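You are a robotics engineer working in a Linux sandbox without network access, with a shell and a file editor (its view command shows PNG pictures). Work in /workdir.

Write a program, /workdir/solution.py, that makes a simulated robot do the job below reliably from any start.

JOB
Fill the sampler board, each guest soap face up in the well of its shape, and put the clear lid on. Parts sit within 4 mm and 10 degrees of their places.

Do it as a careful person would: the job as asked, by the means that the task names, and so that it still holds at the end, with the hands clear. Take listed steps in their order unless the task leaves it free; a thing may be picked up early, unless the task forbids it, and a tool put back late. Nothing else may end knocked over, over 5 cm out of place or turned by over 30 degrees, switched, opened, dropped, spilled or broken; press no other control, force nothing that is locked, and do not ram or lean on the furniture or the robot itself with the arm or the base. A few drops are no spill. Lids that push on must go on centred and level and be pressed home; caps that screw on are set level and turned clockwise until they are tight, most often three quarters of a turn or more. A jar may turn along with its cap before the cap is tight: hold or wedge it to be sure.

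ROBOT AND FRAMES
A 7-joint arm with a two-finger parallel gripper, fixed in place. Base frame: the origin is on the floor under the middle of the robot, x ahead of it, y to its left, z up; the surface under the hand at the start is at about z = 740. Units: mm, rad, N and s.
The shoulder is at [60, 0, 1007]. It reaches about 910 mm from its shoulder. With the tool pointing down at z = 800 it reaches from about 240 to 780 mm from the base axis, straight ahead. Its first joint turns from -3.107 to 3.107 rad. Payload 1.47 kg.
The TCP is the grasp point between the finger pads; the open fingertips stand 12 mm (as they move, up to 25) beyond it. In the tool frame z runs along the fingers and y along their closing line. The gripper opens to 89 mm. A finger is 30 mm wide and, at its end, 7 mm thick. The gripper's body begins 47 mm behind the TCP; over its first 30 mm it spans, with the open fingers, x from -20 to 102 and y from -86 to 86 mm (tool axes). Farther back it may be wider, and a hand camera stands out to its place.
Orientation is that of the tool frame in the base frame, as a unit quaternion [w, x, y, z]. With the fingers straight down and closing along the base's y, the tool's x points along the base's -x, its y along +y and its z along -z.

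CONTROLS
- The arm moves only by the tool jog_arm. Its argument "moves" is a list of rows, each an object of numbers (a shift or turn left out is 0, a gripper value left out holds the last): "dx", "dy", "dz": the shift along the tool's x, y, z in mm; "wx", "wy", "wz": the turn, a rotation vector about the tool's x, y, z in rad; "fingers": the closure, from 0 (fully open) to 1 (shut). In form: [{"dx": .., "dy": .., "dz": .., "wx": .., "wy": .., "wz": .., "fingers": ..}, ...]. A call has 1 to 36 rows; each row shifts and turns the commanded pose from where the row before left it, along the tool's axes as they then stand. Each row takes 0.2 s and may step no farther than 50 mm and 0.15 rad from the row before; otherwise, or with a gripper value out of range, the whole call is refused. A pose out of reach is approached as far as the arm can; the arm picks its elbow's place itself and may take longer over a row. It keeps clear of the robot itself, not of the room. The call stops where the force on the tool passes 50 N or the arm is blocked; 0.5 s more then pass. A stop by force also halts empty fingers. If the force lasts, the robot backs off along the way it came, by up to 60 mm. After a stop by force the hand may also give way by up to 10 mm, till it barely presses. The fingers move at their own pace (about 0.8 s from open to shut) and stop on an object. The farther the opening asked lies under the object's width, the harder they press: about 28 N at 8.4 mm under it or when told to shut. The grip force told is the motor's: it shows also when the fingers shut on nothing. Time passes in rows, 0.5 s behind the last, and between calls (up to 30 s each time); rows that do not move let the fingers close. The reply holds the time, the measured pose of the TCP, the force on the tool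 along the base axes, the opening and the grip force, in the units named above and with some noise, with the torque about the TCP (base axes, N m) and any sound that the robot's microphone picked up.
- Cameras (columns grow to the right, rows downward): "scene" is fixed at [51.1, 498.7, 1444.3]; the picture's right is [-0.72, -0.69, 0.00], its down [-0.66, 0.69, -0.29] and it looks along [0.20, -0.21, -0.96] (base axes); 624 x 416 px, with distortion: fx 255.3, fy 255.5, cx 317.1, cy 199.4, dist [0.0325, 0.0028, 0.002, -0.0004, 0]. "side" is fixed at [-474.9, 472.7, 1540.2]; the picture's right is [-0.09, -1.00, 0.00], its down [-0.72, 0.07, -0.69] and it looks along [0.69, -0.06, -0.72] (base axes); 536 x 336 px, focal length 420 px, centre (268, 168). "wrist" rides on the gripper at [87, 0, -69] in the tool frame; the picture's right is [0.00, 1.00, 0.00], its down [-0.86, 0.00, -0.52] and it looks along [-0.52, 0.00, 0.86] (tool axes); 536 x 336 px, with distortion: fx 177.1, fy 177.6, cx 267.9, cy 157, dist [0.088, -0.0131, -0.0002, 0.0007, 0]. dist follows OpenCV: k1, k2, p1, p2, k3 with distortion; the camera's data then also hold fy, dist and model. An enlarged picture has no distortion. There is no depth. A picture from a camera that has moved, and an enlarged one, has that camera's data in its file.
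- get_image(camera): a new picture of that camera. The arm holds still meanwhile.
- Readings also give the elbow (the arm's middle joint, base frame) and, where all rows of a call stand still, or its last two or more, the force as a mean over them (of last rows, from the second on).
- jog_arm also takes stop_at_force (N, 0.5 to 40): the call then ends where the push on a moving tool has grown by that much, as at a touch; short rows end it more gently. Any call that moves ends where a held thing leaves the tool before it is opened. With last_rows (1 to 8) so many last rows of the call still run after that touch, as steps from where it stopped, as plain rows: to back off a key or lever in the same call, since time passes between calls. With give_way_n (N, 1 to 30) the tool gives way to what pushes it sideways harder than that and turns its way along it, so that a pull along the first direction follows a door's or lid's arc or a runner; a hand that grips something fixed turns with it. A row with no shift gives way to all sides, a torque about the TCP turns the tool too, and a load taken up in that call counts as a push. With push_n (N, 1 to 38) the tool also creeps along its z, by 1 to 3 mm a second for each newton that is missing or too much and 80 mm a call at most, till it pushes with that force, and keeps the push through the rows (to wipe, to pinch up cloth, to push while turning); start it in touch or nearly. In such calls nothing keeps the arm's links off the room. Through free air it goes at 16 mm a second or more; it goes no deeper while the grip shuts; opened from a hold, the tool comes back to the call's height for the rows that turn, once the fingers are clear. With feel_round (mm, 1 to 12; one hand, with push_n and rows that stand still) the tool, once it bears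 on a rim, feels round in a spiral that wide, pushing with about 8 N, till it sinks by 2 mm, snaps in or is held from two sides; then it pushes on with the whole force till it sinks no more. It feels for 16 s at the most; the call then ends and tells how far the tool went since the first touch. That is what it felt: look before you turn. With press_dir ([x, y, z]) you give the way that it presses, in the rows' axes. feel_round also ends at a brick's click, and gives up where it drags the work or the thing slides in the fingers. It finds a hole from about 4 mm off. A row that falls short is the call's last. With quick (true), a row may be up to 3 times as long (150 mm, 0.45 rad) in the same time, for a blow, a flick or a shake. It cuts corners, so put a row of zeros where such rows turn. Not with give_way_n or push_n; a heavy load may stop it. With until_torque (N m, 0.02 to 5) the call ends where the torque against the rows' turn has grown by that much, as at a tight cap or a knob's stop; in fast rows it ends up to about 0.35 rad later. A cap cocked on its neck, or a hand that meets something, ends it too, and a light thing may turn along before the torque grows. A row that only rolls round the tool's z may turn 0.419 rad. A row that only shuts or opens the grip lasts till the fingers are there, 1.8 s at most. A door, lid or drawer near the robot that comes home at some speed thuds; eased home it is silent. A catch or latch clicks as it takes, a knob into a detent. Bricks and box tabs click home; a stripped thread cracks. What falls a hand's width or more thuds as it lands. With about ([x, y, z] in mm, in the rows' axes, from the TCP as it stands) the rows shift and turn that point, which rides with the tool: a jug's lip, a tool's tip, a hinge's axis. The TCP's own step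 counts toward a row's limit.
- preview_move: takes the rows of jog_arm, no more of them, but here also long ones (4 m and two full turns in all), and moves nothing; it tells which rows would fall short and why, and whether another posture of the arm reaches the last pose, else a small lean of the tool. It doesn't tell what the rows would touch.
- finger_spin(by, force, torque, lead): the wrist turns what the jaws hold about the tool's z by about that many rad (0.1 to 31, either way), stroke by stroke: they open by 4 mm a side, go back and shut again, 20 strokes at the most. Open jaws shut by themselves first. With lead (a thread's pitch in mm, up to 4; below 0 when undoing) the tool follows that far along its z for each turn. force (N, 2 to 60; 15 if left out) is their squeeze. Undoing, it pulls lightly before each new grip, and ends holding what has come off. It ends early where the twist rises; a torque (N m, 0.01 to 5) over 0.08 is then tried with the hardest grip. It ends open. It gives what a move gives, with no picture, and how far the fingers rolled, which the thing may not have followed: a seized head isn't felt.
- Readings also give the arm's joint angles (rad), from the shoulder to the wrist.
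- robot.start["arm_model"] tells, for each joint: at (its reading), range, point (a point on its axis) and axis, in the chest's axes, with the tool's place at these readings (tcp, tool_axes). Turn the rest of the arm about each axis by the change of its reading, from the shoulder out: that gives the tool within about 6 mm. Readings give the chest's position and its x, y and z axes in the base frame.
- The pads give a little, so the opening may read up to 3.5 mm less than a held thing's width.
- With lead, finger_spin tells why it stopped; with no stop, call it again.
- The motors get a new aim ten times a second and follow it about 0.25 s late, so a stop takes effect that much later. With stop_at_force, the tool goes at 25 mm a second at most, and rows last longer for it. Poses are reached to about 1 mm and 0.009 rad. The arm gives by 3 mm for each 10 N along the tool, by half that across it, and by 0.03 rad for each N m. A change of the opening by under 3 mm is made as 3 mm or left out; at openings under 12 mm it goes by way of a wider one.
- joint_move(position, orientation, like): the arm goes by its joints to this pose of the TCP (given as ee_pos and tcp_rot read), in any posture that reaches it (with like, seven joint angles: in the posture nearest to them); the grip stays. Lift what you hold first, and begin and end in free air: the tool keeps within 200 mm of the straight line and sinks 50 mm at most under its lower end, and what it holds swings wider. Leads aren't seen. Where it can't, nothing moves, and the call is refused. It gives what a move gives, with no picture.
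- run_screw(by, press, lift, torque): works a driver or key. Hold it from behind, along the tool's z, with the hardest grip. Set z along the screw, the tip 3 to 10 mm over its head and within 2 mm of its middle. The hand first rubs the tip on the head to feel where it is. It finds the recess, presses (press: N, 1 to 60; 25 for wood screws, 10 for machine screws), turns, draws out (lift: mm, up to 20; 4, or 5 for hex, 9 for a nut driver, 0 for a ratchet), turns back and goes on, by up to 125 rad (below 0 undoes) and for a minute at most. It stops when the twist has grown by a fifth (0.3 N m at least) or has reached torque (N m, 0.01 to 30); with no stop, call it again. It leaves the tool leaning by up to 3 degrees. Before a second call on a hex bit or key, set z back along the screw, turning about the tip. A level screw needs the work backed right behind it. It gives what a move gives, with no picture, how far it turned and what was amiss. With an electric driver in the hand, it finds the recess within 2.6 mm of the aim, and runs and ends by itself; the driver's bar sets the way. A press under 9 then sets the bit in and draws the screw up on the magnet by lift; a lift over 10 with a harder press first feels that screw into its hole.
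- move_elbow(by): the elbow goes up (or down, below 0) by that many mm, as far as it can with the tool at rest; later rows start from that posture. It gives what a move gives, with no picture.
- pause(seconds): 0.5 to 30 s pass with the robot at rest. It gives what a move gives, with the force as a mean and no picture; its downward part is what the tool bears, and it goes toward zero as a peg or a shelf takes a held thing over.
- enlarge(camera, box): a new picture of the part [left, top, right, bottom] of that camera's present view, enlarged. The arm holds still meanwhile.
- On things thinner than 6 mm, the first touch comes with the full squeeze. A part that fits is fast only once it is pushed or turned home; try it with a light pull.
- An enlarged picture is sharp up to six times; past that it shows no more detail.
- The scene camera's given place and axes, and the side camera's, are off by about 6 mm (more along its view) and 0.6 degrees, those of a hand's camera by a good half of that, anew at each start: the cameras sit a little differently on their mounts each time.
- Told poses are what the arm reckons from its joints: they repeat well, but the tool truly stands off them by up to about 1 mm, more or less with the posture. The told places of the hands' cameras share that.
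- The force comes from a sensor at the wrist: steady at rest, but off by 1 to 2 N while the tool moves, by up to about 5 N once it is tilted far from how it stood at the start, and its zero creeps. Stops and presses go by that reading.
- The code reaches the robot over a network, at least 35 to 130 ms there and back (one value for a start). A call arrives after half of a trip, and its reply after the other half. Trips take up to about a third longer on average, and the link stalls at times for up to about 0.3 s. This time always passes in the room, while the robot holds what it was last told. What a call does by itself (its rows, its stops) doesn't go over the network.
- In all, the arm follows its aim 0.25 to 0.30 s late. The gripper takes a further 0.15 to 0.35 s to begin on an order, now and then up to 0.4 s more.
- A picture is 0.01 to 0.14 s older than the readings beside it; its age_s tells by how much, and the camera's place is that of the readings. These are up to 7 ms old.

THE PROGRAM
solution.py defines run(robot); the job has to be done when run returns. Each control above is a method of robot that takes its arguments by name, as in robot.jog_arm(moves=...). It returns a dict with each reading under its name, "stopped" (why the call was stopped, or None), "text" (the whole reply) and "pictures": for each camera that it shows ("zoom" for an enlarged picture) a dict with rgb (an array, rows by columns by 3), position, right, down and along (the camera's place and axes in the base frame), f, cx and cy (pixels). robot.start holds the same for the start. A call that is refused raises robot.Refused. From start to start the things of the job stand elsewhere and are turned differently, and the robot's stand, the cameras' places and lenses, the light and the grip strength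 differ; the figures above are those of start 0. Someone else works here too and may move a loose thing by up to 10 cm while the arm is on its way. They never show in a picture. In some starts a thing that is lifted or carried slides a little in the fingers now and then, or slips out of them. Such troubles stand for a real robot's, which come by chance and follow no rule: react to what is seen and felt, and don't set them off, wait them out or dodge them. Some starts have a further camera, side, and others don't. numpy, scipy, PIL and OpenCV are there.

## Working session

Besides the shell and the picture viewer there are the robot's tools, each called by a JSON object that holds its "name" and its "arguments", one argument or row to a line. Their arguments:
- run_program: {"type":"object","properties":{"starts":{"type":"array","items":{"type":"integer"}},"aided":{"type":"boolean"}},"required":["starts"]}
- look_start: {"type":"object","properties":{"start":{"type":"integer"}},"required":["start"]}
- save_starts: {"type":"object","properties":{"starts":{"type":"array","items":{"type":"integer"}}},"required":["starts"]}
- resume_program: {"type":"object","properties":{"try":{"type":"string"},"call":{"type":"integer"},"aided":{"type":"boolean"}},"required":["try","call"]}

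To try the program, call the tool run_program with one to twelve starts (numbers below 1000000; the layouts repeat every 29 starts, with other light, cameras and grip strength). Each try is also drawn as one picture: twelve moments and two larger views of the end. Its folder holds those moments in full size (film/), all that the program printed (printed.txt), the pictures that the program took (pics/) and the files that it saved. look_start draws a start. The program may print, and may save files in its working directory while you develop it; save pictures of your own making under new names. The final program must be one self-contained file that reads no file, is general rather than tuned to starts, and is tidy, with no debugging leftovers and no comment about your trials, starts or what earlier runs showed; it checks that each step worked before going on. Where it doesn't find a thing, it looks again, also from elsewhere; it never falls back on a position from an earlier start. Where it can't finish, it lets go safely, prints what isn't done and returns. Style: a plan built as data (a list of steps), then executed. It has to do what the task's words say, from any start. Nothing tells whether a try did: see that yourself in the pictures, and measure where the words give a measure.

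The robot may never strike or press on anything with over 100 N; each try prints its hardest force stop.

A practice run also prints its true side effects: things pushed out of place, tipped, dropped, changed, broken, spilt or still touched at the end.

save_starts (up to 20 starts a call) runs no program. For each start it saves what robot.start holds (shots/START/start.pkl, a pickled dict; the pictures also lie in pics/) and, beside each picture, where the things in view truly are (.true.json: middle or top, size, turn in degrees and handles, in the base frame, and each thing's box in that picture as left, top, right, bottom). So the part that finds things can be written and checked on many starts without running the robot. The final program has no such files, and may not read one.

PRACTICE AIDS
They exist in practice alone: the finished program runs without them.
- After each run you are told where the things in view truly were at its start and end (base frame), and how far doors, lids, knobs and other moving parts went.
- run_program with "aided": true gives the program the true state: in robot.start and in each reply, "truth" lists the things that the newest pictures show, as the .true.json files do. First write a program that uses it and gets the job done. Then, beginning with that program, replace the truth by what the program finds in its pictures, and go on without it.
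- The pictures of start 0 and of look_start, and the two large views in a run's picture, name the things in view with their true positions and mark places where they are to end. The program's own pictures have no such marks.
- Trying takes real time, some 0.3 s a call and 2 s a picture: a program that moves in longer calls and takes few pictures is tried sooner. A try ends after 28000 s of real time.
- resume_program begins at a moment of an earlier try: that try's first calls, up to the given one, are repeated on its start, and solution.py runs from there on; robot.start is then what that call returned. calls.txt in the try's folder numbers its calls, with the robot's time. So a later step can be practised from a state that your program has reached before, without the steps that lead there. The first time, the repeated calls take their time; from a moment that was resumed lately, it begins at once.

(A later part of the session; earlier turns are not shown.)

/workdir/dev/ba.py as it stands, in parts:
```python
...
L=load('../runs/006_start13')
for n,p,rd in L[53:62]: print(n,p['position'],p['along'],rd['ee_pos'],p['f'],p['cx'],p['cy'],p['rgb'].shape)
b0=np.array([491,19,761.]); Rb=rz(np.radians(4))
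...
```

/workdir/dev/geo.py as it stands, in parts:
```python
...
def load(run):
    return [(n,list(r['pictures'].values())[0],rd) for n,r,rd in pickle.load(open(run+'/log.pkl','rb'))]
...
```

```bash
mkdir -p /workdir/src; cd /workdir/src; cat > 1_parts.py <<'E'
"""Fill the sampler board with its ten guest soaps and put the clear lid on.

Things are found by their tint and then measured by fitting their drawings to the edges in the
hand camera's pictures. Poses are 4 x 4 matrices in the base frame; units are mm, rad and N.
"""
from collections import namedtuple

import cv2
import numpy as np
from scipy import ndimage, optimize
from scipy.spatial.transform import Rotation


# ---------------------------------------------------------------- poses and polygons

def pose(position=(0, 0, 0), turn=(0, 0, 0)):
    """The pose at a position, turned by a rotation vector."""
    matrix = np.eye(4)
    matrix[:3, :3] = Rotation.from_rotvec(turn).as_matrix()
    matrix[:3, 3] = position
    return matrix


def level(position, yaw):
    return pose(position, (0, 0, yaw))


def raised(frame, by):
    return pose((0, 0, by)) @ frame


def inverse(frame):
    return np.linalg.inv(frame)


def apply(frame, points):
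    return np.asarray(points) @ frame[:3, :3].T + frame[:3, 3]


def yaw_of(frame):
    return np.arctan2(frame[1, 0] - frame[0, 1], frame[0, 0] + frame[1, 1])


def tilt_of(frame):
    return np.arccos(np.clip(frame[2, 2], -1, 1))


def difference(frame, other):
    """Shift and rotation vector, in base axes, that lead from other to frame."""
    turn = Rotation.from_matrix(frame[:3, :3] @ other[:3, :3].T).as_rotvec()
    return np.r_[frame[:3, 3] - other[:3, 3], turn]


def nudged(frame, by):
    """The frame shifted and turned about its own origin, in base axes."""
    result = pose(frame[:3, 3] + by[:3], by[3:])
    result[:3, :3] = result[:3, :3] @ frame[:3, :3]
    return result


def wrap(angle):
    return (angle + np.pi) % (2 * np.pi) - np.pi


def norm(vectors):
    return np.linalg.norm(vectors, axis=-1)


def unit(vectors):
    return vectors / np.maximum(norm(vectors), 1e-9)[..., None]


def turned(points, angle):
    c, s = np.cos(angle), np.sin(angle)
    return np.asarray(points) @ np.array([[c, s], [-s, c]])


def at_height(points, z):
    return np.column_stack([points, np.broadcast_to(z, len(points))])


def rectangle(length, width):
    return np.array([[1, -1], [1, 1], [-1, 1], [-1, -1]]) * [length / 2, width / 2]


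def symmetric(half, order):
    """The counter-clockwise polygon of which half a sector is given, clockwise from +y."""
    half = np.array(half, float).reshape(-1, 2)
    sector = np.vstack([half[::-1], half * [-1, 1]])
    points = np.vstack([turned(sector, 2 * np.pi * k / order) for k in range(order)])
    return points[norm(points - np.roll(points, 1, 0)) > 0.2]


def along_edges(polygon, spacing):
    """Evenly spaced points on a counter-clockwise polygon, and its outward normals there."""
    sides = np.roll(polygon, -1, 0) - polygon
    ends = np.cumsum(norm(sides))
    stations = np.arange(spacing / 2, ends[-1], spacing)
    side = np.searchsorted(ends, stations)
    ways = unit(sides)[side]
    points = polygon[side] + sides[side] - ways * (ends[side] - stations)[:, None]
    return points, ways[:, ::-1] * [1, -1]


def hull(points):
    return cv2.convexHull(np.float32(points))[:, 0].astype(float)


def outside(polygon, points):
    """How far points lie outside a convex counter-clockwise polygon (below 0 inside)."""
    normals = unit(np.roll(polygon, -1, 0) - polygon)[:, ::-1] * [1, -1]
    return (np.asarray(points) @ normals.T - (normals * polygon).sum(1)).max(-1)


# ---------------------------------------------------------------- drawings of the things

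TABLE_Z = 740.0
SOAP_HEIGHT, SOAP_SHOULDER = 24.0, 23.3    # the embossed face, and the body around it
SOAP_BEVELS = (0.5, 1.5)                   # radii of the lower and upper edge
WELL_FLOOR, BOARD_TOP = 11.0, 21.0
SLAB = rectangle(298, 128)                 # the light plate with the wells
CASE = rectangle(306, 136)                 # the board's dark base, and the lid
LID_WINDOW = rectangle(296, 126)           # the inside of the lid's gold frame
LID_FRAME = (28.0, 31.0)                   # lower and upper height of that frame
KNOB_WIDTH, KNOB_TOP = 28.0, 61.0
WOOD_TINT = (0.32, -0.24)


class Soap:
    """One soap and its well. The tint is log(R/G), log(B/G), less the same of the table."""

    def __init__(self, name, order, well, tint, outline, well_outline, shade=0):
        self.name, self.order, self.tint = name, order, np.array(tint)
        self.shade = shade                 # -1 for the black soap, 1 for the white one
        self.outline = symmetric(outline, order)
        self.hull = hull(self.outline)
        self.seat = level((well[0], well[1], WELL_FLOOR), np.radians(well[2]))
        self.rim = turned(symmetric(well_outline, order), np.radians(well[2])) + well[:2]

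    def corners(self, frame, low=0.0):
        return apply(frame, np.vstack([at_height(self.hull, z) for z in (low, SOAP_HEIGHT)]))


SOAPS = {soap.name: soap for soap in [
    Soap("heart", 1, (-114, 30, 0), (1.02, 0.24),
         [0, 13.1, 1.8, 15.4, 5.2, 17.6, 9.3, 18.4, 13.4, 17.6, 16.9, 15.2, 19.2, 11.7,
          20.0, 7.6, 19.3, 3.4, 16.9, -0.1, 1.7, -18.1, 0, -18.9],
         [0, 14.9, 1.3, 16.4, 4.9, 18.8, 9.4, 19.5, 13.6, 18.7, 17.7, 16.0, 20.3, 12.1,
          21.2, 7.6, 20.4, 3.1, 18.0, -0.5, 2.3, -19.1, 0, -20.2]),
    Soap("star", 5, (-57, 30, 0), (0.26, -0.72),
         [0, 21.1, 1.4, 20.8, 2.2, 20.1, 6.9, 10.8, 7.4, 10.2], [2.5, 22.2, 8.1, 11.2]),
    Soap("hexagon", 6, (0, 30, 0), (0.54, -0.55), [1.1, 20.4], [1.3, 21.6]),
    Soap("oval", 2, (57, 30, 0), (0.46, 0.22),
         [2.3, 22.5, 6.4, 20.4, 10.0, 16.2, 12.6, 10.4, 14.0, 3.8],
         [2.5, 23.7, 7.1, 21.2, 11.0, 16.8, 13.7, 10.7, 15.1, 3.8]),
    Soap("moon", 1, (114, 30, -90), (-0.20, 0.40),
         [0, 4.9, 5.7, 5.8, 10.4, 8.2, 15.8, 13.3, 17.3, 14.3, 18.8, 14.4, 20.0, 13.5,
          21.1, 11.1, 22.0, 4.8, 21.4, -0.7, 19.2, -5.9, 15.7, -10.4, 10.7, -14.3,
          5.4, -16.4, 0, -17.1],
         [0, 6.1, 5.6, 7.0, 10.3, 9.3, 16.5, 15.7, 19.3, 15.6, 21.1, 13.9, 22.4, 10.5,
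          23.1, 5.3, 22.3, -1.2, 20.0, -6.7, 16.3, -11.4, 11.3, -15.3, 5.9, -17.4, 0, -18.2]),
    Soap("clover", 4, (-114, -30, 0), (-0.16, -0.50),
         [0, 20.6, 5.0, 19.3, 8.7, 15.6, 10.1, 11.1], [0, 21.8, 5.7, 20.3, 9.7, 16.3, 11.2, 11.2]),
    Soap("drop", 1, (-57, -30, 0), (-0.55, 0.08),
         [0, 22.6, 1.2, 22.2, 2.2, 20.9, 13.4, -1.5, 14.5, -7.1, 13.4, -12.6, 10.2, -17.3,
          5.5, -20.4, 0, -21.4],
         [0, 24.3, 2.1, 23.4, 14.5, -1.1, 15.7, -7.0, 14.5, -13.0, 11.1, -18.0, 6.0, -21.4,
          0, -22.6]),
    Soap("square", 4, (0, -30, 0), (0.10, 0.13),
         [14.0, 17.0, 16.1, 16.1], [14.2, 18.2, 17.0, 17.0], shade=-1),
    Soap("triangle", 3, (57, -30, 0), (0.30, 0.54),
         [1.3, 23.2, 2.5, 22.4, 3.2, 21.5], [1.6, 24.5, 3.9, 22.5]),
    Soap("diamond", 2, (114, -30, 0), (0.12, 0.04),
         [0, 24.8, 1.4, 24.5, 2.3, 23.6, 16.3, 1.1], [2.4, 25.9, 17.5, 1.4], shade=1),
]}


# ---------------------------------------------------------------- drawing of the robot

SHOULDER = np.array([60.0, 0.0, 1007.0])
ARM_LENGTH, WRIST_OFFSET, HAND_LENGTH = 648.9, 76.0, 246.7
MAX_OPENING = 89.0
FINGER_HALF_WIDTH = 15.0
CAMERA_MOUNT = np.array([[0, -0.85594, -0.51707, 86.8], [1, 0, 0, 0],
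                         [0, -0.51707, 0.85594, -69.7], [0, 0, 0, 1]])


def fingertip(opening):
    """How far the fingertips stand beyond the TCP."""
    return np.interp(opening, [0, 18, 36, 53, 71, 89], [24.5, 25.4, 24.7, 22.6, 18.5, 12.3])


def hand_boxes(opening):
    """Boxes (lower and upper corner, tool frame) that enclose the fingers and the body."""
    y, z, x = opening / 2, fingertip(opening), FINGER_HALF_WIDTH
    finger = np.array([[(-x, y, z - 50), (x, y + 7, z)],
                       [(-x + 2, y, z - 50), (x - 2, y + 12, z - 15)],
                       [(-x - 2, y + 2, -47), (x + 2, y + 22, z - 38)],
                       [(-x - 2, y + 2, -47), (x + 2, 70, z - 50)]])
    other = finger * [1, -1, 1]
    other[:, :, 1] = other[:, ::-1, 1]
    body = [[(-20, -86, -77), (36, 86, -47)], [(-70, -60, -170), (36, 60, -77)]]
    return np.vstack([finger, other, body])
E
cat > 2_vision.py <<'E'


# ---------------------------------------------------------------- pictures

class View:
    """A picture with its camera. A view from the hand also knows where the fingers are."""

    def __init__(self, picture, table_tint=None, correction=np.eye(4), opening=None):
        self.rgb = np.float32(picture["rgb"])
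        self.size = np.array(self.rgb.shape[1::-1])
        axes = np.column_stack([picture["right"], picture["down"], picture["along"]])
        self.told = pose(picture["position"], Rotation.from_matrix(axes).as_rotvec())
        self.frame = self.told @ correction
        self.eye = self.frame[:3, 3]
        self.focal = np.array([picture["f"], picture.get("fy", picture["f"])])
        self.centre = np.array([picture["cx"], picture["cy"]]) - 0.5
        self.dist = np.array(picture.get("dist", np.zeros(5)), float)
        self.opening = opening
        self.tool = self.told @ inverse(CAMERA_MOUNT)
        logs = np.log(cv2.GaussianBlur(self.rgb, (0, 0), 0.8) + 6)
        tint = logs[..., [0, 2]] - logs[..., [1]]
        self.light = logs.mean(2)
        self.table_tint = greenest_tint(tint) if table_tint is None else table_tint
        self.tint = tint - np.float32(self.table_tint)
        self.table = norm(self.tint) < 0.05
        ground = self.table | (norm(self.tint - WOOD_TINT) < 0.08)
        self.light -= np.median(self.light[ground] if ground.any() else self.light)

    def project(self, points):
        """Pixels of points; those behind the camera land far outside the picture."""
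        local = (np.asarray(points) - self.eye) @ self.frame[:3, :3]
        x, y = np.moveaxis(local[..., :2] / np.maximum(local[..., 2:], 1.0), -1, 0)
        k1, k2, p1, p2, k3 = self.dist
        r2 = np.minimum(x * x + y * y, 4.0)
        gain = 1 + r2 * (k1 + r2 * (k2 + r2 * k3))
        x, y, xn, yn = x * gain, y * gain, np.clip(x, -2, 2), np.clip(y, -2, 2)
        x = x + 2 * p1 * xn * yn + p2 * (r2 + 2 * xn * xn)
        y = y + 2 * p2 * xn * yn + p1 * (r2 + 2 * yn * yn)
        return np.clip(np.stack([x, y], -1) * self.focal + self.centre, -9000, 9000)

    def on_plane(self, pixels, z):
        """Where the rays of pixels meet a level plane; those that miss it land far away."""
        flat = (np.asarray(pixels, float).reshape(-1, 1, 2) - self.centre) / self.focal
        flat = cv2.undistortPoints(flat, np.eye(3), self.dist)[:, 0]
        rays = at_height(flat, 1.0) @ self.frame[:3, :3].T
        return self.eye + rays * ((z - self.eye[2]) / np.minimum(rays[:, 2], -0.05))[:, None]

    def scale(self, point):
        """Pixels to the millimetre at a point."""
        return self.focal[0] / max((point - self.eye) @ self.frame[:3, 2], 20.0)

    def sample(self, image, pixels, border=cv2.BORDER_REPLICATE):
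        return cv2.remap(image, np.float32(pixels), None, cv2.INTER_LINEAR, borderMode=border)

    def mask(self, polygons):
        image = np.zeros(self.light.shape, np.uint8)
        for polygon in polygons:
            cv2.fillPoly(image, [np.int32(np.round(polygon * 8))], 1, shift=3)
        return image

    def shows(self, points, also_behind=False):
        """Which points are in the picture and not hidden by (or seen against) the hand."""
        pixels = self.project(points)
        shown = ((pixels > 3) & (pixels < self.size - 4)).all(-1)
        if self.opening is None:
            return shown
        to_tool = inverse(self.tool)
        eye = apply(to_tool, self.eye)
        rays = apply(to_tool, points) - eye + 1e-9
        for low, high in hand_boxes(self.opening):
            first, second = (low - [2, 0, 2] - eye) / rays, (high + [2, 0, 2] - eye) / rays
            enter, leave = np.minimum(first, second).max(-1), np.maximum(first, second).min(-1)
            shown &= ~((enter < leave) & (enter > 0) & (also_behind | (enter < 1)))
        return shown

    def likeness(self, tint, shade=0):
        """For each pixel, from 0 to 1, how well it matches a tint (and a shade)."""
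        tint = np.asarray(tint)
        strength, way = norm(tint), unit(tint)
        along = self.tint @ way / strength
        across = self.tint @ [-way[1], way[0]] / (0.05 + 0.1 * strength)
        match = np.clip((along - 0.3) / 0.4, 0, 1) * np.exp(-(across / 1.3) ** 4)
        match *= np.clip((1.45 + 0.06 / strength - along) / 0.3, 0, 1)
        if shade:
            match *= np.clip(0.5 + shade * (self.light + 0.42 + 0.2 * shade) / 0.2, 0, 1)
        return np.float32(match)

    def table_outline(self):
        """The convex outline, in pixels, of the larger patches of table."""
        clean = cv2.morphologyEx(np.uint8(self.table), cv2.MORPH_OPEN, np.ones((5, 5)))
        _, labels, stats, _ = cv2.connectedComponentsWithStats(clean)
        areas = np.r_[0, stats[1:, cv2.CC_STAT_AREA]]
        rows, columns = np.nonzero(areas[labels] > 0.1 * areas.max())
        return hull(np.column_stack([columns, rows])) if len(rows) else None


def greenest_tint(tint):
    """The table's tint: the greenest of those that cover much of a wide picture."""
    edges = np.linspace(-0.6, 0.6, 121)
    counts = np.histogram2d(*tint.reshape(-1, 2).T, bins=(edges, edges))[0]
    share = ndimage.gaussian_filter(counts, 1.2)
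    peaks = np.argwhere((share == ndimage.maximum_filter(share, 7)) & (share > 0.04 * share.max()))
    peak = edges[min(peaks, key=max)] + 0.005
    return np.median(tint[norm(tint - peak) < 0.04], axis=0)


# ---------------------------------------------------------------- finding things roughly

def soap_sightings(view, soap):
    """Patches that may be this soap, best first, as (score, middle in the base frame)."""
    table = view.table_outline()
    if table is None:
        return []
    patches = np.uint8(view.likeness(soap.tint, soap.shade) > 0.5)
    patches = cv2.morphologyEx(patches, cv2.MORPH_OPEN, np.ones((3, 3)))
    count, labels, stats, middles = cv2.connectedComponentsWithStats(patches)
    ground = view.table | (view.likeness(WOOD_TINT) > 0.5)
    sightings = []
    for label in range(1, count):
        middle = view.on_plane(middles[label], TABLE_Z + SOAP_HEIGHT / 2)[0]
        if outside(table, middles[label]) > 2 or radius_of(middle) > 950:
            continue
        expected = np.mean([
            cv2.contourArea(np.float32(hull(view.project(soap.corners(
                level((*middle[:2], TABLE_Z), yaw)))))) for yaw in (0, 1, 2)])
        size = stats[label, cv2.CC_STAT_AREA] / max(expected, 1.0)
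        span = max(stats[label, 2:4]) / np.sqrt(max(expected, 1.0))
        if not 0.2 < size < 1.7 or span > 2.2 or not view.shows(middle, also_behind=True):
            continue
        distance = ndimage.distance_transform_edt(labels != label)
        free = ground[(distance > 2) & (distance < 3 + 0.25 * np.sqrt(expected))].mean()
        score = min(size / 0.7, 1.0, 1.2 / size) * (free if soap.shade else 0.6 + 0.4 * free)
        if score > 0.3:
            sightings.append((score, middle))
    return sorted(sightings, key=lambda sighting: -sighting[0])


def match_from_above(view, evidence, z, pattern, near, within):
    """The level pose at which a pattern fits the evidence best, seen from above, and its score.

    pattern(points) weighs points of the thing's own plane; a score of 1 is a perfect match.
    """
    cell = 4.0
    table = view.table_outline()
    if table is None:
        return None, 0.0
    steps = np.arange(-within - 180, within + 181, cell)
    grid = np.stack(np.meshgrid(steps, steps), -1).reshape(-1, 2)
    points = at_height(grid + near[:2], z)
    pixels = view.project(points)
    usable = view.shows(points, also_behind=True) & (outside(table, pixels) < 40)
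    blurred = cv2.GaussianBlur(evidence, (0, 0), max(0.4 * cell * view.scale(near), 0.3))
    above = view.sample(blurred, pixels.reshape(len(steps), -1, 2))
    above *= usable.reshape(above.shape)
    own = np.arange(-180, 181, cell)
    own = np.stack(np.meshgrid(own, own), -1)
    weights = np.float32(pattern(own.reshape(-1, 2)).reshape(own.shape[:2]))
    weights = np.where(weights > 0, weights / weights[weights > 0].sum(),
                       weights / -weights[weights < 0].sum())
    best = (0.0, None)
    for degrees in np.arange(0, 180, 2.0):
        spin = cv2.getRotationMatrix2D(((len(own) - 1) / 2,) * 2, -degrees, 1)
        scores = cv2.matchTemplate(above, cv2.warpAffine(weights, spin, weights.shape), cv2.TM_CCORR)
        _, score, _, corner = cv2.minMaxLoc(scores)
        if score > best[0]:
            middle = near[:2] - within + np.array(corner) * cell
            best = (score, level((*middle, TABLE_Z), np.radians(degrees)))
    return best[::-1]


def find_board(view, near, within):
    """The board's rough pose, but for half a turn, or None."""
    def pattern(points):
        edge = outside(SLAB, points)
        to_well = np.min([norm(points - soap.seat[:2, 3]) for soap in SOAPS.values()], axis=0)
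        return 1.0 * ((edge < 0) & (to_well > 22)) - ((edge > 0) & (edge < 20) | (to_well < 12))

    found, score = match_from_above(
        view, view.likeness(WOOD_TINT), TABLE_Z + BOARD_TOP, pattern, near, within)
    return found if score > 0.25 else None


def find_lid(view, near, within):
    """The lid's rough pose, or None."""
    def pattern(points):
        off_frame = np.abs(outside(CASE, points) + 2.5)
        return 1.0 * (off_frame < 5) - ((off_frame > 9) & (off_frame < 19))

    gold = np.clip((view.tint[..., 0] - view.tint[..., 1] - 0.08) / 0.3, 0, 1)
    found, score = match_from_above(view, gold, TABLE_Z + LID_FRAME[1], pattern, near, within)
    return found if score > 0.12 else None


# ---------------------------------------------------------------- measuring things by their edges

Fit = namedtuple("Fit", "frame quality count")
Target = namedtuple("Target", "view inside contour")


def prism_edges(polygon, spacing, eye, heights, bevels=(0.0, 0.0)):
    """Where a prism's sides border its outline, seen from eye (all in the prism's frame).

    Gives the points, the outward normals of their planes of sight, and which are upper edges.
    """
    points, normals = along_edges(polygon, spacing)
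    ways = at_height(normals[:, ::-1] * [-1, 1], 0.0)

    def sight_normals(edge):
        across = unit(np.cross(ways, edge - eye))
        return across * np.sign((across[:, :2] * normals).sum(1))[:, None]

    upper = sight_normals(at_height(points, np.mean(heights)))[:, 2] > 0
    bevel = np.where(upper, bevels[1], bevels[0])
    core = at_height(points - normals * bevel[:, None],
                     np.where(upper, heights[1] - bevel, heights[0] + bevel))
    across = sight_normals(core)
    return core + across * bevel[:, None], across, upper


def upright_edges(polygon, spacing, eye, heights):
    """The points and normals on those upright corners of a prism that border its outline."""
    after = unit(np.roll(polygon, -1, 0) - polygon)[:, ::-1] * [1, -1]
    before = np.roll(after, 1, 0)
    sight = polygon - eye[:2]
    convex = before[:, 0] * after[:, 1] > before[:, 1] * after[:, 0]
    grazed = convex & ((sight * after).sum(1) * (sight * before).sum(1) < 0)
    across = unit(sight[grazed, ::-1] * [1, -1])
    across *= np.sign((across * (after + before)[grazed]).sum(1))[:, None]
    zs = np.arange(heights[0] + 2, heights[1] - 2, spacing)
    points = at_height(np.repeat(polygon[grazed], len(zs), 0), np.tile(zs, grazed.sum()))
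    return points, at_height(np.repeat(across, len(zs), 0), 0.0)


def soap_mask(view, soap, frame):
    """The pixels that a soap covers."""
    low, high = (view.project(apply(frame, at_height(soap.outline, z)))
                 for z in (0.3, SOAP_SHOULDER - 0.6))
    sides = np.stack([low, np.roll(low, 1, 0), np.roll(high, 1, 0), high], 1)
    return view.mask([low, high, *sides])


def covered(view, mask, points):
    return view.sample(mask, view.project(points)[None])[0] > 0


def soap_target(view, soap, upper_only=False):
    """A soap's outline in a view; of a seated soap only the upper edge counts."""
    def contour(frame):
        eye = apply(inverse(frame), view.eye)
        heights = (0.0, SOAP_SHOULDER)
        points, across, upper = prism_edges(soap.outline, 1.0, eye, heights, SOAP_BEVELS)
        if upper_only:
            points, across = points[upper], across[upper]
        else:
            more = upright_edges(soap.outline, 1.5, eye, heights)
            points, across = np.vstack([points, more[0]]), np.vstack([across, more[1]])
        beside = apply(frame, points + across * (0.6 + 1.5 / view.scale(frame[:3, 3])))
        keep = view.shows(apply(frame, points), also_behind=soap.shade < 0)
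        keep &= ~covered(view, soap_mask(view, soap, frame), beside)
        return points[keep], across[keep]

    return Target(view, view.likeness(soap.tint, soap.shade), contour)


def board_target(view, filled=(), in_front=()):
    """The slab's edges and the rims of the empty wells; in_front: points of things in the way."""
    def contour(frame):
        eye = apply(inverse(frame), view.eye)
        points, across, upper = prism_edges(SLAB, 3.0, eye, (BOARD_TOP, BOARD_TOP))
        parts = [(points[upper], across[upper])]
        hidden = list(in_front)
        for soap in SOAPS.values():
            if soap.name in filled:
                hidden.append(soap.corners(frame @ soap.seat, BOARD_TOP - WELL_FLOOR))
            else:
                points, across, _ = prism_edges(soap.rim, 2.0, eye, (BOARD_TOP, BOARD_TOP))
                sunk = along_edges(soap.rim, 2.0)[1]
                toward = np.sign(((points - eye)[:, :2] * sunk).sum(1) * across[:, 2] + 1e-9)
                parts.append((points, -across * np.abs(toward)[:, None]))
        points, across = (np.vstack(part) for part in zip(*parts))
        mask = view.mask([hull(view.project(corners)) for corners in hidden])
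        placed = apply(frame, points)
        keep = view.shows(placed) & ~covered(view, cv2.dilate(mask, np.ones((9, 9))), placed)
        return points[keep], across[keep]

    wood = view.likeness(WOOD_TINT)
    usual = np.percentile(view.light[wood > 0.5], 60) if (wood > 0.5).any() else 0.0
    return Target(view, np.float32(wood * np.clip((view.light - usual + 0.9) / 0.6, 0, 1)), contour)


def lid_target(view):
    """Both edges of the lid's gold frame."""
    def contour(frame):
        eye = apply(inverse(frame), view.eye)
        outer, outward, _ = prism_edges(CASE, 3.0, eye, LID_FRAME)
        inner, across, _ = prism_edges(LID_WINDOW, 3.0, eye, LID_FRAME[::-1])
        points, across = np.vstack([outer, inner]), np.vstack([outward, -across])
        keep = view.shows(apply(frame, points))
        return points[keep], across[keep]

    gold = np.clip((-view.tint[..., 1] - 0.28) / 0.2, 0, 1) * (view.tint[..., 0] > 0)
    return Target(view, np.float32(gold), contour)


def edge_offsets(target, pixels, normals, reach):
    """How far outward of each pixel the thing's edge lies, and how clear it is (0 to 1)."""
    view, step = target.view, 0.5
    offsets = np.arange(-reach - 4, reach + 4.1, step)
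    lines = pixels[:, None] + normals[:, None] * offsets[:, None]
    width = max(1.2, reach / 8) / step
    inside = view.sample(target.inside, lines)
    fall = -ndimage.gaussian_filter1d(inside, width, order=1, mode="nearest") * width * 2.9
    best = (fall * np.exp(-(offsets / (1.5 * reach)) ** 2)).argmax(1)
    colours = ndimage.gaussian_filter1d(view.sample(view.rgb, lines), 1.2, axis=1, order=1)
    change = norm(colours) * np.exp(-((offsets - offsets[best, None]) / 2.5) ** 4)
    change = np.maximum(change - 0.5 * change.max(1, keepdims=True), 0) + 1e-9
    return change @ offsets / change.sum(1), np.clip(fall[np.arange(len(best)), best], 0, 1)


def fit(targets, guess, spread, reach, prior=None):
    """Fit a thing's pose to its edges, which are at first looked for up to reach mm away.

    spread says how far the pose may stray from prior (the guess, if left out): three shifts and
    three turns in base axes. The quality is the share of the contour that has an edge on it.
    """
    frame, prior = guess, guess if prior is None else prior
    stiffness = np.diag(1 / np.square(spread))
    quality = count = 0
    for share in (1, 1, 0.7, 0.5, 0.35, 0.2, 0.1, 0, 0):
        matrix, vector = stiffness.copy(), stiffness @ difference(prior, frame)
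        hits = count = 0
        for target in targets:
            view = target.view
            points, across = target.contour(frame)
            if len(points) < 8:
                continue
            points = apply(frame, points)
            normals = unit((across @ frame[:3, :3].T @ view.frame[:3, :3])[:, :2])
            scale = view.scale(points.mean(0))
            pixels, search = view.project(points), max(share * reach * scale, 3.0)
            offsets, clear = edge_offsets(target, pixels, normals, search)
            moves = np.stack([((view.project(points + shift) - pixels) * normals).sum(1) / 0.1
                              for shift in np.eye(3) * 0.1], 1)
            rows = np.hstack([moves, np.cross(points - frame[:3, 3], moves)])
            weights = np.clip((clear - 0.15) / 0.35, 0, 1) / (1 + (offsets / (0.3 * search)) ** 2)
            matrix += rows.T @ (rows * weights[:, None]) / 4
            vector += rows.T @ (offsets * weights) / 4
            hits += ((clear > 0.25) & (np.abs(offsets) < max(1.2, 0.4 * scale))).sum()
            count += len(points)
        frame = nudged(frame, np.linalg.solve(matrix, vector))
        quality = hits / max(count, 40)
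    return Fit(frame, quality, count)


ON_TABLE = (20, 20, 0.3, 0.001, 0.001, 0.5)
FREE = (20, 20, 20, 0.1, 0.1, 0.5)


def fit_standing_soap(view, soap, middle, table_z):
    """The pose of a soap that stands on the table with its middle about there."""
    target = soap_target(view, soap)
    around = view.mask([hull(view.project(middle + 32 * np.array(
        [(x, y, z) for x in (-1, 1) for y in (-1, 1) for z in (-0.5, 0.5)])))])
    patch = np.uint8(target.inside > 0.5) * around
    if not patch.any():
        return Fit(level((*middle[:2], table_z), 0), 0.0, 0)

    def middle_of(mask):
        return view.on_plane(ndimage.center_of_mass(mask)[::-1], table_z + SOAP_HEIGHT / 2)[0]

    guesses, seen = [], middle_of(patch)
    for yaw in np.arange(0, 2 * np.pi / soap.order, np.pi / 18):
        frame = level((*seen[:2], table_z), yaw)
        drawn = soap_mask(view, soap, frame)
        if drawn.any():
            frame[:3, 3] += seen - middle_of(drawn)
            drawn = soap_mask(view, soap, frame)
        guesses.append(((drawn & patch).sum() / (drawn | patch).sum(), frame))
    guesses.sort(key=lambda guess: -guess[0])
    return best_fit(fit([target], frame, ON_TABLE, 4) for _, frame in guesses[:4])


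def best_fit(fits):
    return max(fits, key=lambda result: result.quality)
E
cat > 3_arm.py <<'E'


def radius_of(point):
    return np.hypot(point[0] - SHOULDER[0], point[1] - SHOULDER[1])
E
cd ../dev; cat > S.py <<'E'
import glob,os,types,sys
_d=os.path.dirname(os.path.abspath(__file__))
_src=''.join(open(f).read() for f in sorted(glob.glob(_d+'/../src/[1-8]_*.py')))
open(_d+'/_sol.py','w').write(_src)
from _sol import *
np.set_printoptions(precision=3,suppress=True,linewidth=200)
E
cat > t_coarse.py <<'E'
from S import *
import pickle,json,time,sys
rng=range(29) if len(sys.argv)<2 else map(int,sys.argv[1:])
for i in rng:
    s=pickle.load(open(f'../shots/{i}/start.pkl','rb'))
    T={t['name'].split()[0]:t for t in json.load(open(f'../shots/{i}/pics/000_scene.true.json'))['things']}
    for cam in ('scene','side','wrist'):
        t0=time.time(); v=View(s['pictures'][cam],opening=89 if cam=='wrist' else None); o=[]
        for n,soap in SOAPS.items():
            S=soap_sightings(v,soap); tp=np.array(T[n]['centre'])
            if not S:
                if v.shows(tp,True): o.append(n+':miss')
            else:
                e=norm(S[0][1][:2]-tp[:2])
                if e>35: o.append(f'{n}:{e:.0f}({S[0][0]:.2f})'+('+' if any(norm(x[1][:2]-tp[:2])<35 for x in S) else ''))
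        t1=time.time()
        for nm,f in (('sampler',find_board),('clear',find_lid)):
            r=f(v,np.array([400,0,760.]),700)
            o.append(nm+(':none' if r is None else ':%.0f/%.0f'%(norm(r[:2,3]-T[nm]['centre'][:2]),(np.degrees(yaw_of(r))-T[nm]['yaw']+90)%180-90)))
        print(i,cam,v.table_tint,*o,'%.1f %.1f'%(t1-t0,time.time()-t1))
E
python3 t_coarse.py
```

```text
0 scene [-0.116 -0.083] sampler:1/-1 clear:10/0 0.6 0.3
0 side [-0.102 -0.116] sampler:8/-1 clear:12/0 0.3 0.3
0 wrist [-0.168 -0.062] hexagon:460(0.45) sampler:3/-1 clear:2/0 0.3 0.6
1 scene [-0.081 -0.177] sampler:5/-1 clear:9/1 0.4 0.3
1 side [-0.105 -0.164] oval:38(0.98) clover:35(0.98) square:38(0.66) diamond:44(0.98) sampler:25/-1 clear:19/1 0.3 0.3
1 wrist [-0.112 -0.122] sampler:69/1 clear:18/-1 0.3 0.6
2 scene [-0.13  -0.137] square:179(0.67)+ sampler:10/0 clear:4/1 0.4 0.3
2 side [-0.142 -0.088] sampler:2/0 clear:426/47 0.3 0.3
2 wrist [-0.153 -0.092] sampler:5/2 clear:6/-1 0.4 0.6
3 scene [-0.076 -0.162] sampler:5/1 clear:9/0 0.5 0.3
3 side [-0.093 -0.171] sampler:5/1 clear:4/0 0.3 0.3
3 wrist [-0.097 -0.178] sampler:8/1 clear:411/78 0.3 0.6
4 scene [-0.154 -0.117] sampler:23/-2 clear:16/0 0.4 0.3
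4 side [-0.125 -0.155] sampler:10/0 clear:12/0 0.3 0.3
4 wrist [-0.124 -0.173] sampler:12/0 clear:253/68 0.3 0.6
5 scene [-0.132 -0.123] heart:35(0.71) oval:43(0.87) diamond:41(0.76) sampler:27/-1 clear:14/-1 0.3 0.3
5 side [-0.135 -0.138] hexagon:264(0.94)+ sampler:6/-1 clear:2/-1 0.3 0.3
5 wrist [-0.11 -0.15] sampler:4/-1 clear:500/-13 0.3 0.6
6 scene [-0.11  -0.119] sampler:22/-1 clear:375/-5 0.4 0.3
6 side [-0.12  -0.108] sampler:21/-1 clear:22/1 0.3 0.3
6 wrist [-0.139 -0.088] sampler:2/-1 clear:6/-1 0.4 0.6
7 scene [-0.124 -0.129] square:230(0.77)+ sampler:4/-1 clear:3/-1 0.3 0.3
7 side [-0.114 -0.127] sampler:12/-1 clear:9/1 0.3 0.3
7 wrist [-0.131 -0.14 ] square:miss sampler:71/-3 clear:1/-1 0.3 0.6
8 scene [-0.063 -0.161] sampler:8/0 clear:10/0 0.4 0.3
8 side [-0.122 -0.14 ] sampler:6/0 clear:5/0 0.3 0.4
8 wrist [-0.087 -0.135] hexagon:519(0.49) sampler:3/0 clear:4/0 0.4 0.6
9 scene [-0.095 -0.125] sampler:4/0 clear:8/0 0.4 0.3
9 side [-0.126 -0.106] sampler:18/2 clear:5/0 0.3 0.3
9 wrist [-0.104 -0.145] hexagon:393(0.45) sampler:5/0 clear:591/0 0.3 0.6
10 scene [-0.114 -0.126] sampler:4/1 clear:5/0 0.4 0.3
10 side [-0.121 -0.125] sampler:13/1 clear:5/0 0.3 0.4
10 wrist [-0.099 -0.142] sampler:5/1 clear:5/0 0.4 0.6
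11 scene [-0.126 -0.104] sampler:17/-1 clear:7/-1 0.3 0.3
11 side [-0.119 -0.087] sampler:17/-1 clear:3/-1 0.3 0.3
11 wrist [-0.226 -0.028] sampler:9/1 clear:564/-9 0.3 0.6
12 scene [-0.121 -0.156] sampler:15/0 clear:4/1 0.4 0.3
12 side [-0.081 -0.172] hexagon:403(0.91)+ sampler:7/0 clear:4/1 0.3 0.3
12 wrist [-0.122 -0.16 ] star:271(0.46) sampler:2/0 clear:412/21 0.3 0.6
13 scene [-0.114 -0.102] sampler:11/0 clear:4/-1 0.4 0.3
13 side [-0.076 -0.146] sampler:29/0 clear:8/-1 0.3 0.3
13 wrist [-0.12  -0.112] sampler:1/-2 clear:399/-3 0.3 0.6
14 scene [-0.105 -0.158] sampler:16/1 clear:21/0 0.4 0.3
14 side [-0.086 -0.164] sampler:8/-1 clear:2/0 0.3 0.3
14 wrist [-0.063 -0.175] sampler:11/3 clear:4/0 0.3 0.6
15 scene [-0.089 -0.147] diamond:35(0.99) sampler:15/-1 clear:11/0 0.4 0.3
15 side [-0.076 -0.154] sampler:11/-1 clear:4/0 0.3 0.3
15 wrist [-0.074 -0.145] sampler:4/-1 clear:10/-2 0.3 0.6
16 scene [-0.112 -0.158] sampler:15/0 clear:357/10 0.4 0.3
16 side [-0.105 -0.15 ] sampler:6/0 clear:350/10 0.3 0.3
16 wrist [-0.072 -0.15 ] sampler:4/0 clear:4/0 0.4 0.6
17 scene [-0.164 -0.079] sampler:13/-1 clear:22/0 0.4 0.3
17 side [-0.078 -0.134] sampler:20/-1 clear:21/0 0.3 0.3
17 wrist [-0.141 -0.064] sampler:2/-1 clear:4/0 0.4 0.6
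18 scene [-0.093 -0.129] sampler:6/0 clear:7/1 0.4 0.3
18 side [-0.079 -0.14 ] sampler:11/0 clear:5/1 0.3 0.3
18 wrist [-0.073 -0.132] drop:miss sampler:26/0 clear:2/-1 0.3 0.6
19 scene [-0.148 -0.092] sampler:3/0 clear:11/0 0.4 0.3
19 side [-0.142 -0.093] sampler:19/0 clear:16/0 0.3 0.3
19 wrist [-0.122 -0.12 ] sampler:5/0 clear:8/0 0.3 0.6
20 scene [-0.14  -0.086] sampler:2/-1 clear:9/1 0.4 0.3
20 side [-0.072 -0.131] sampler:4/-1 clear:7/1 0.3 0.3
20 wrist [-0.087 -0.108] hexagon:509(0.88) sampler:2/-1 clear:2/1 0.3 0.6
21 scene [-0.038 -0.182] sampler:9/1 clear:9/-1 0.4 0.3
21 side [-0.086 -0.176] sampler:7/1 clear:6/-1 0.3 0.3
21 wrist [-0.068 -0.184] hexagon:269(0.55) sampler:91/-45 clear:356/-81 0.3 0.6
22 scene [-0.163 -0.077] sampler:10/0 clear:8/0 0.4 0.3
22 side [-0.148 -0.082] sampler:6/0 clear:7/0 0.3 0.3
22 wrist [-0.124 -0.099] sampler:3/0 clear:557/4 0.3 0.6
23 scene [-0.099 -0.156] sampler:11/-1 clear:14/0 0.4 0.3
23 side [-0.105 -0.165] moon:miss sampler:6/1 clear:408/-28 0.3 0.3
23 wrist [-0.105 -0.138] sampler:4/-1 clear:5/0 0.3 0.6
24 scene [-0.123 -0.134] sampler:17/-1 clear:9/1 0.3 0.3
24 side [-0.18  -0.101] sampler:17/-1 clear:9/1 0.3 0.3
24 wrist [-0.152 -0.141] sampler:3/1 clear:424/-25 0.4 0.6
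25 scene [-0.068 -0.144] sampler:29/1 clear:10/0 0.3 0.3
25 side [-0.045 -0.141] sampler:3/1 clear:4/0 0.3 0.3
25 wrist [-0.106 -0.112] sampler:5/1 clear:2/0 0.4 0.6
26 scene [-0.061 -0.177] sampler:13/-2 clear:19/-1 0.5 0.3
26 side [-0.114 -0.152] hexagon:390(0.94)+ sampler:2/0 clear:8/-1 0.3 0.3
26 wrist [-0.052 -0.201] sampler:2/0 clear:6/-1 0.3 0.6
27 scene [-0.101 -0.114] sampler:10/-1 clear:9/0 0.4 0.3
27 side [-0.092 -0.124] sampler:3/-1 clear:4/0 0.3 0.3
27 wrist [-0.122 -0.106] sampler:3/-1 clear:4/0 0.3 0.6
28 scene [-0.064 -0.129] sampler:3/-2 clear:9/0 0.4 0.3
28 side [-0.07  -0.115] sampler:4/0 clear:1/0 0.3 0.3
28 wrist [-0.113 -0.126] sampler:3/2 clear:397/-24 0.3 0.6
```

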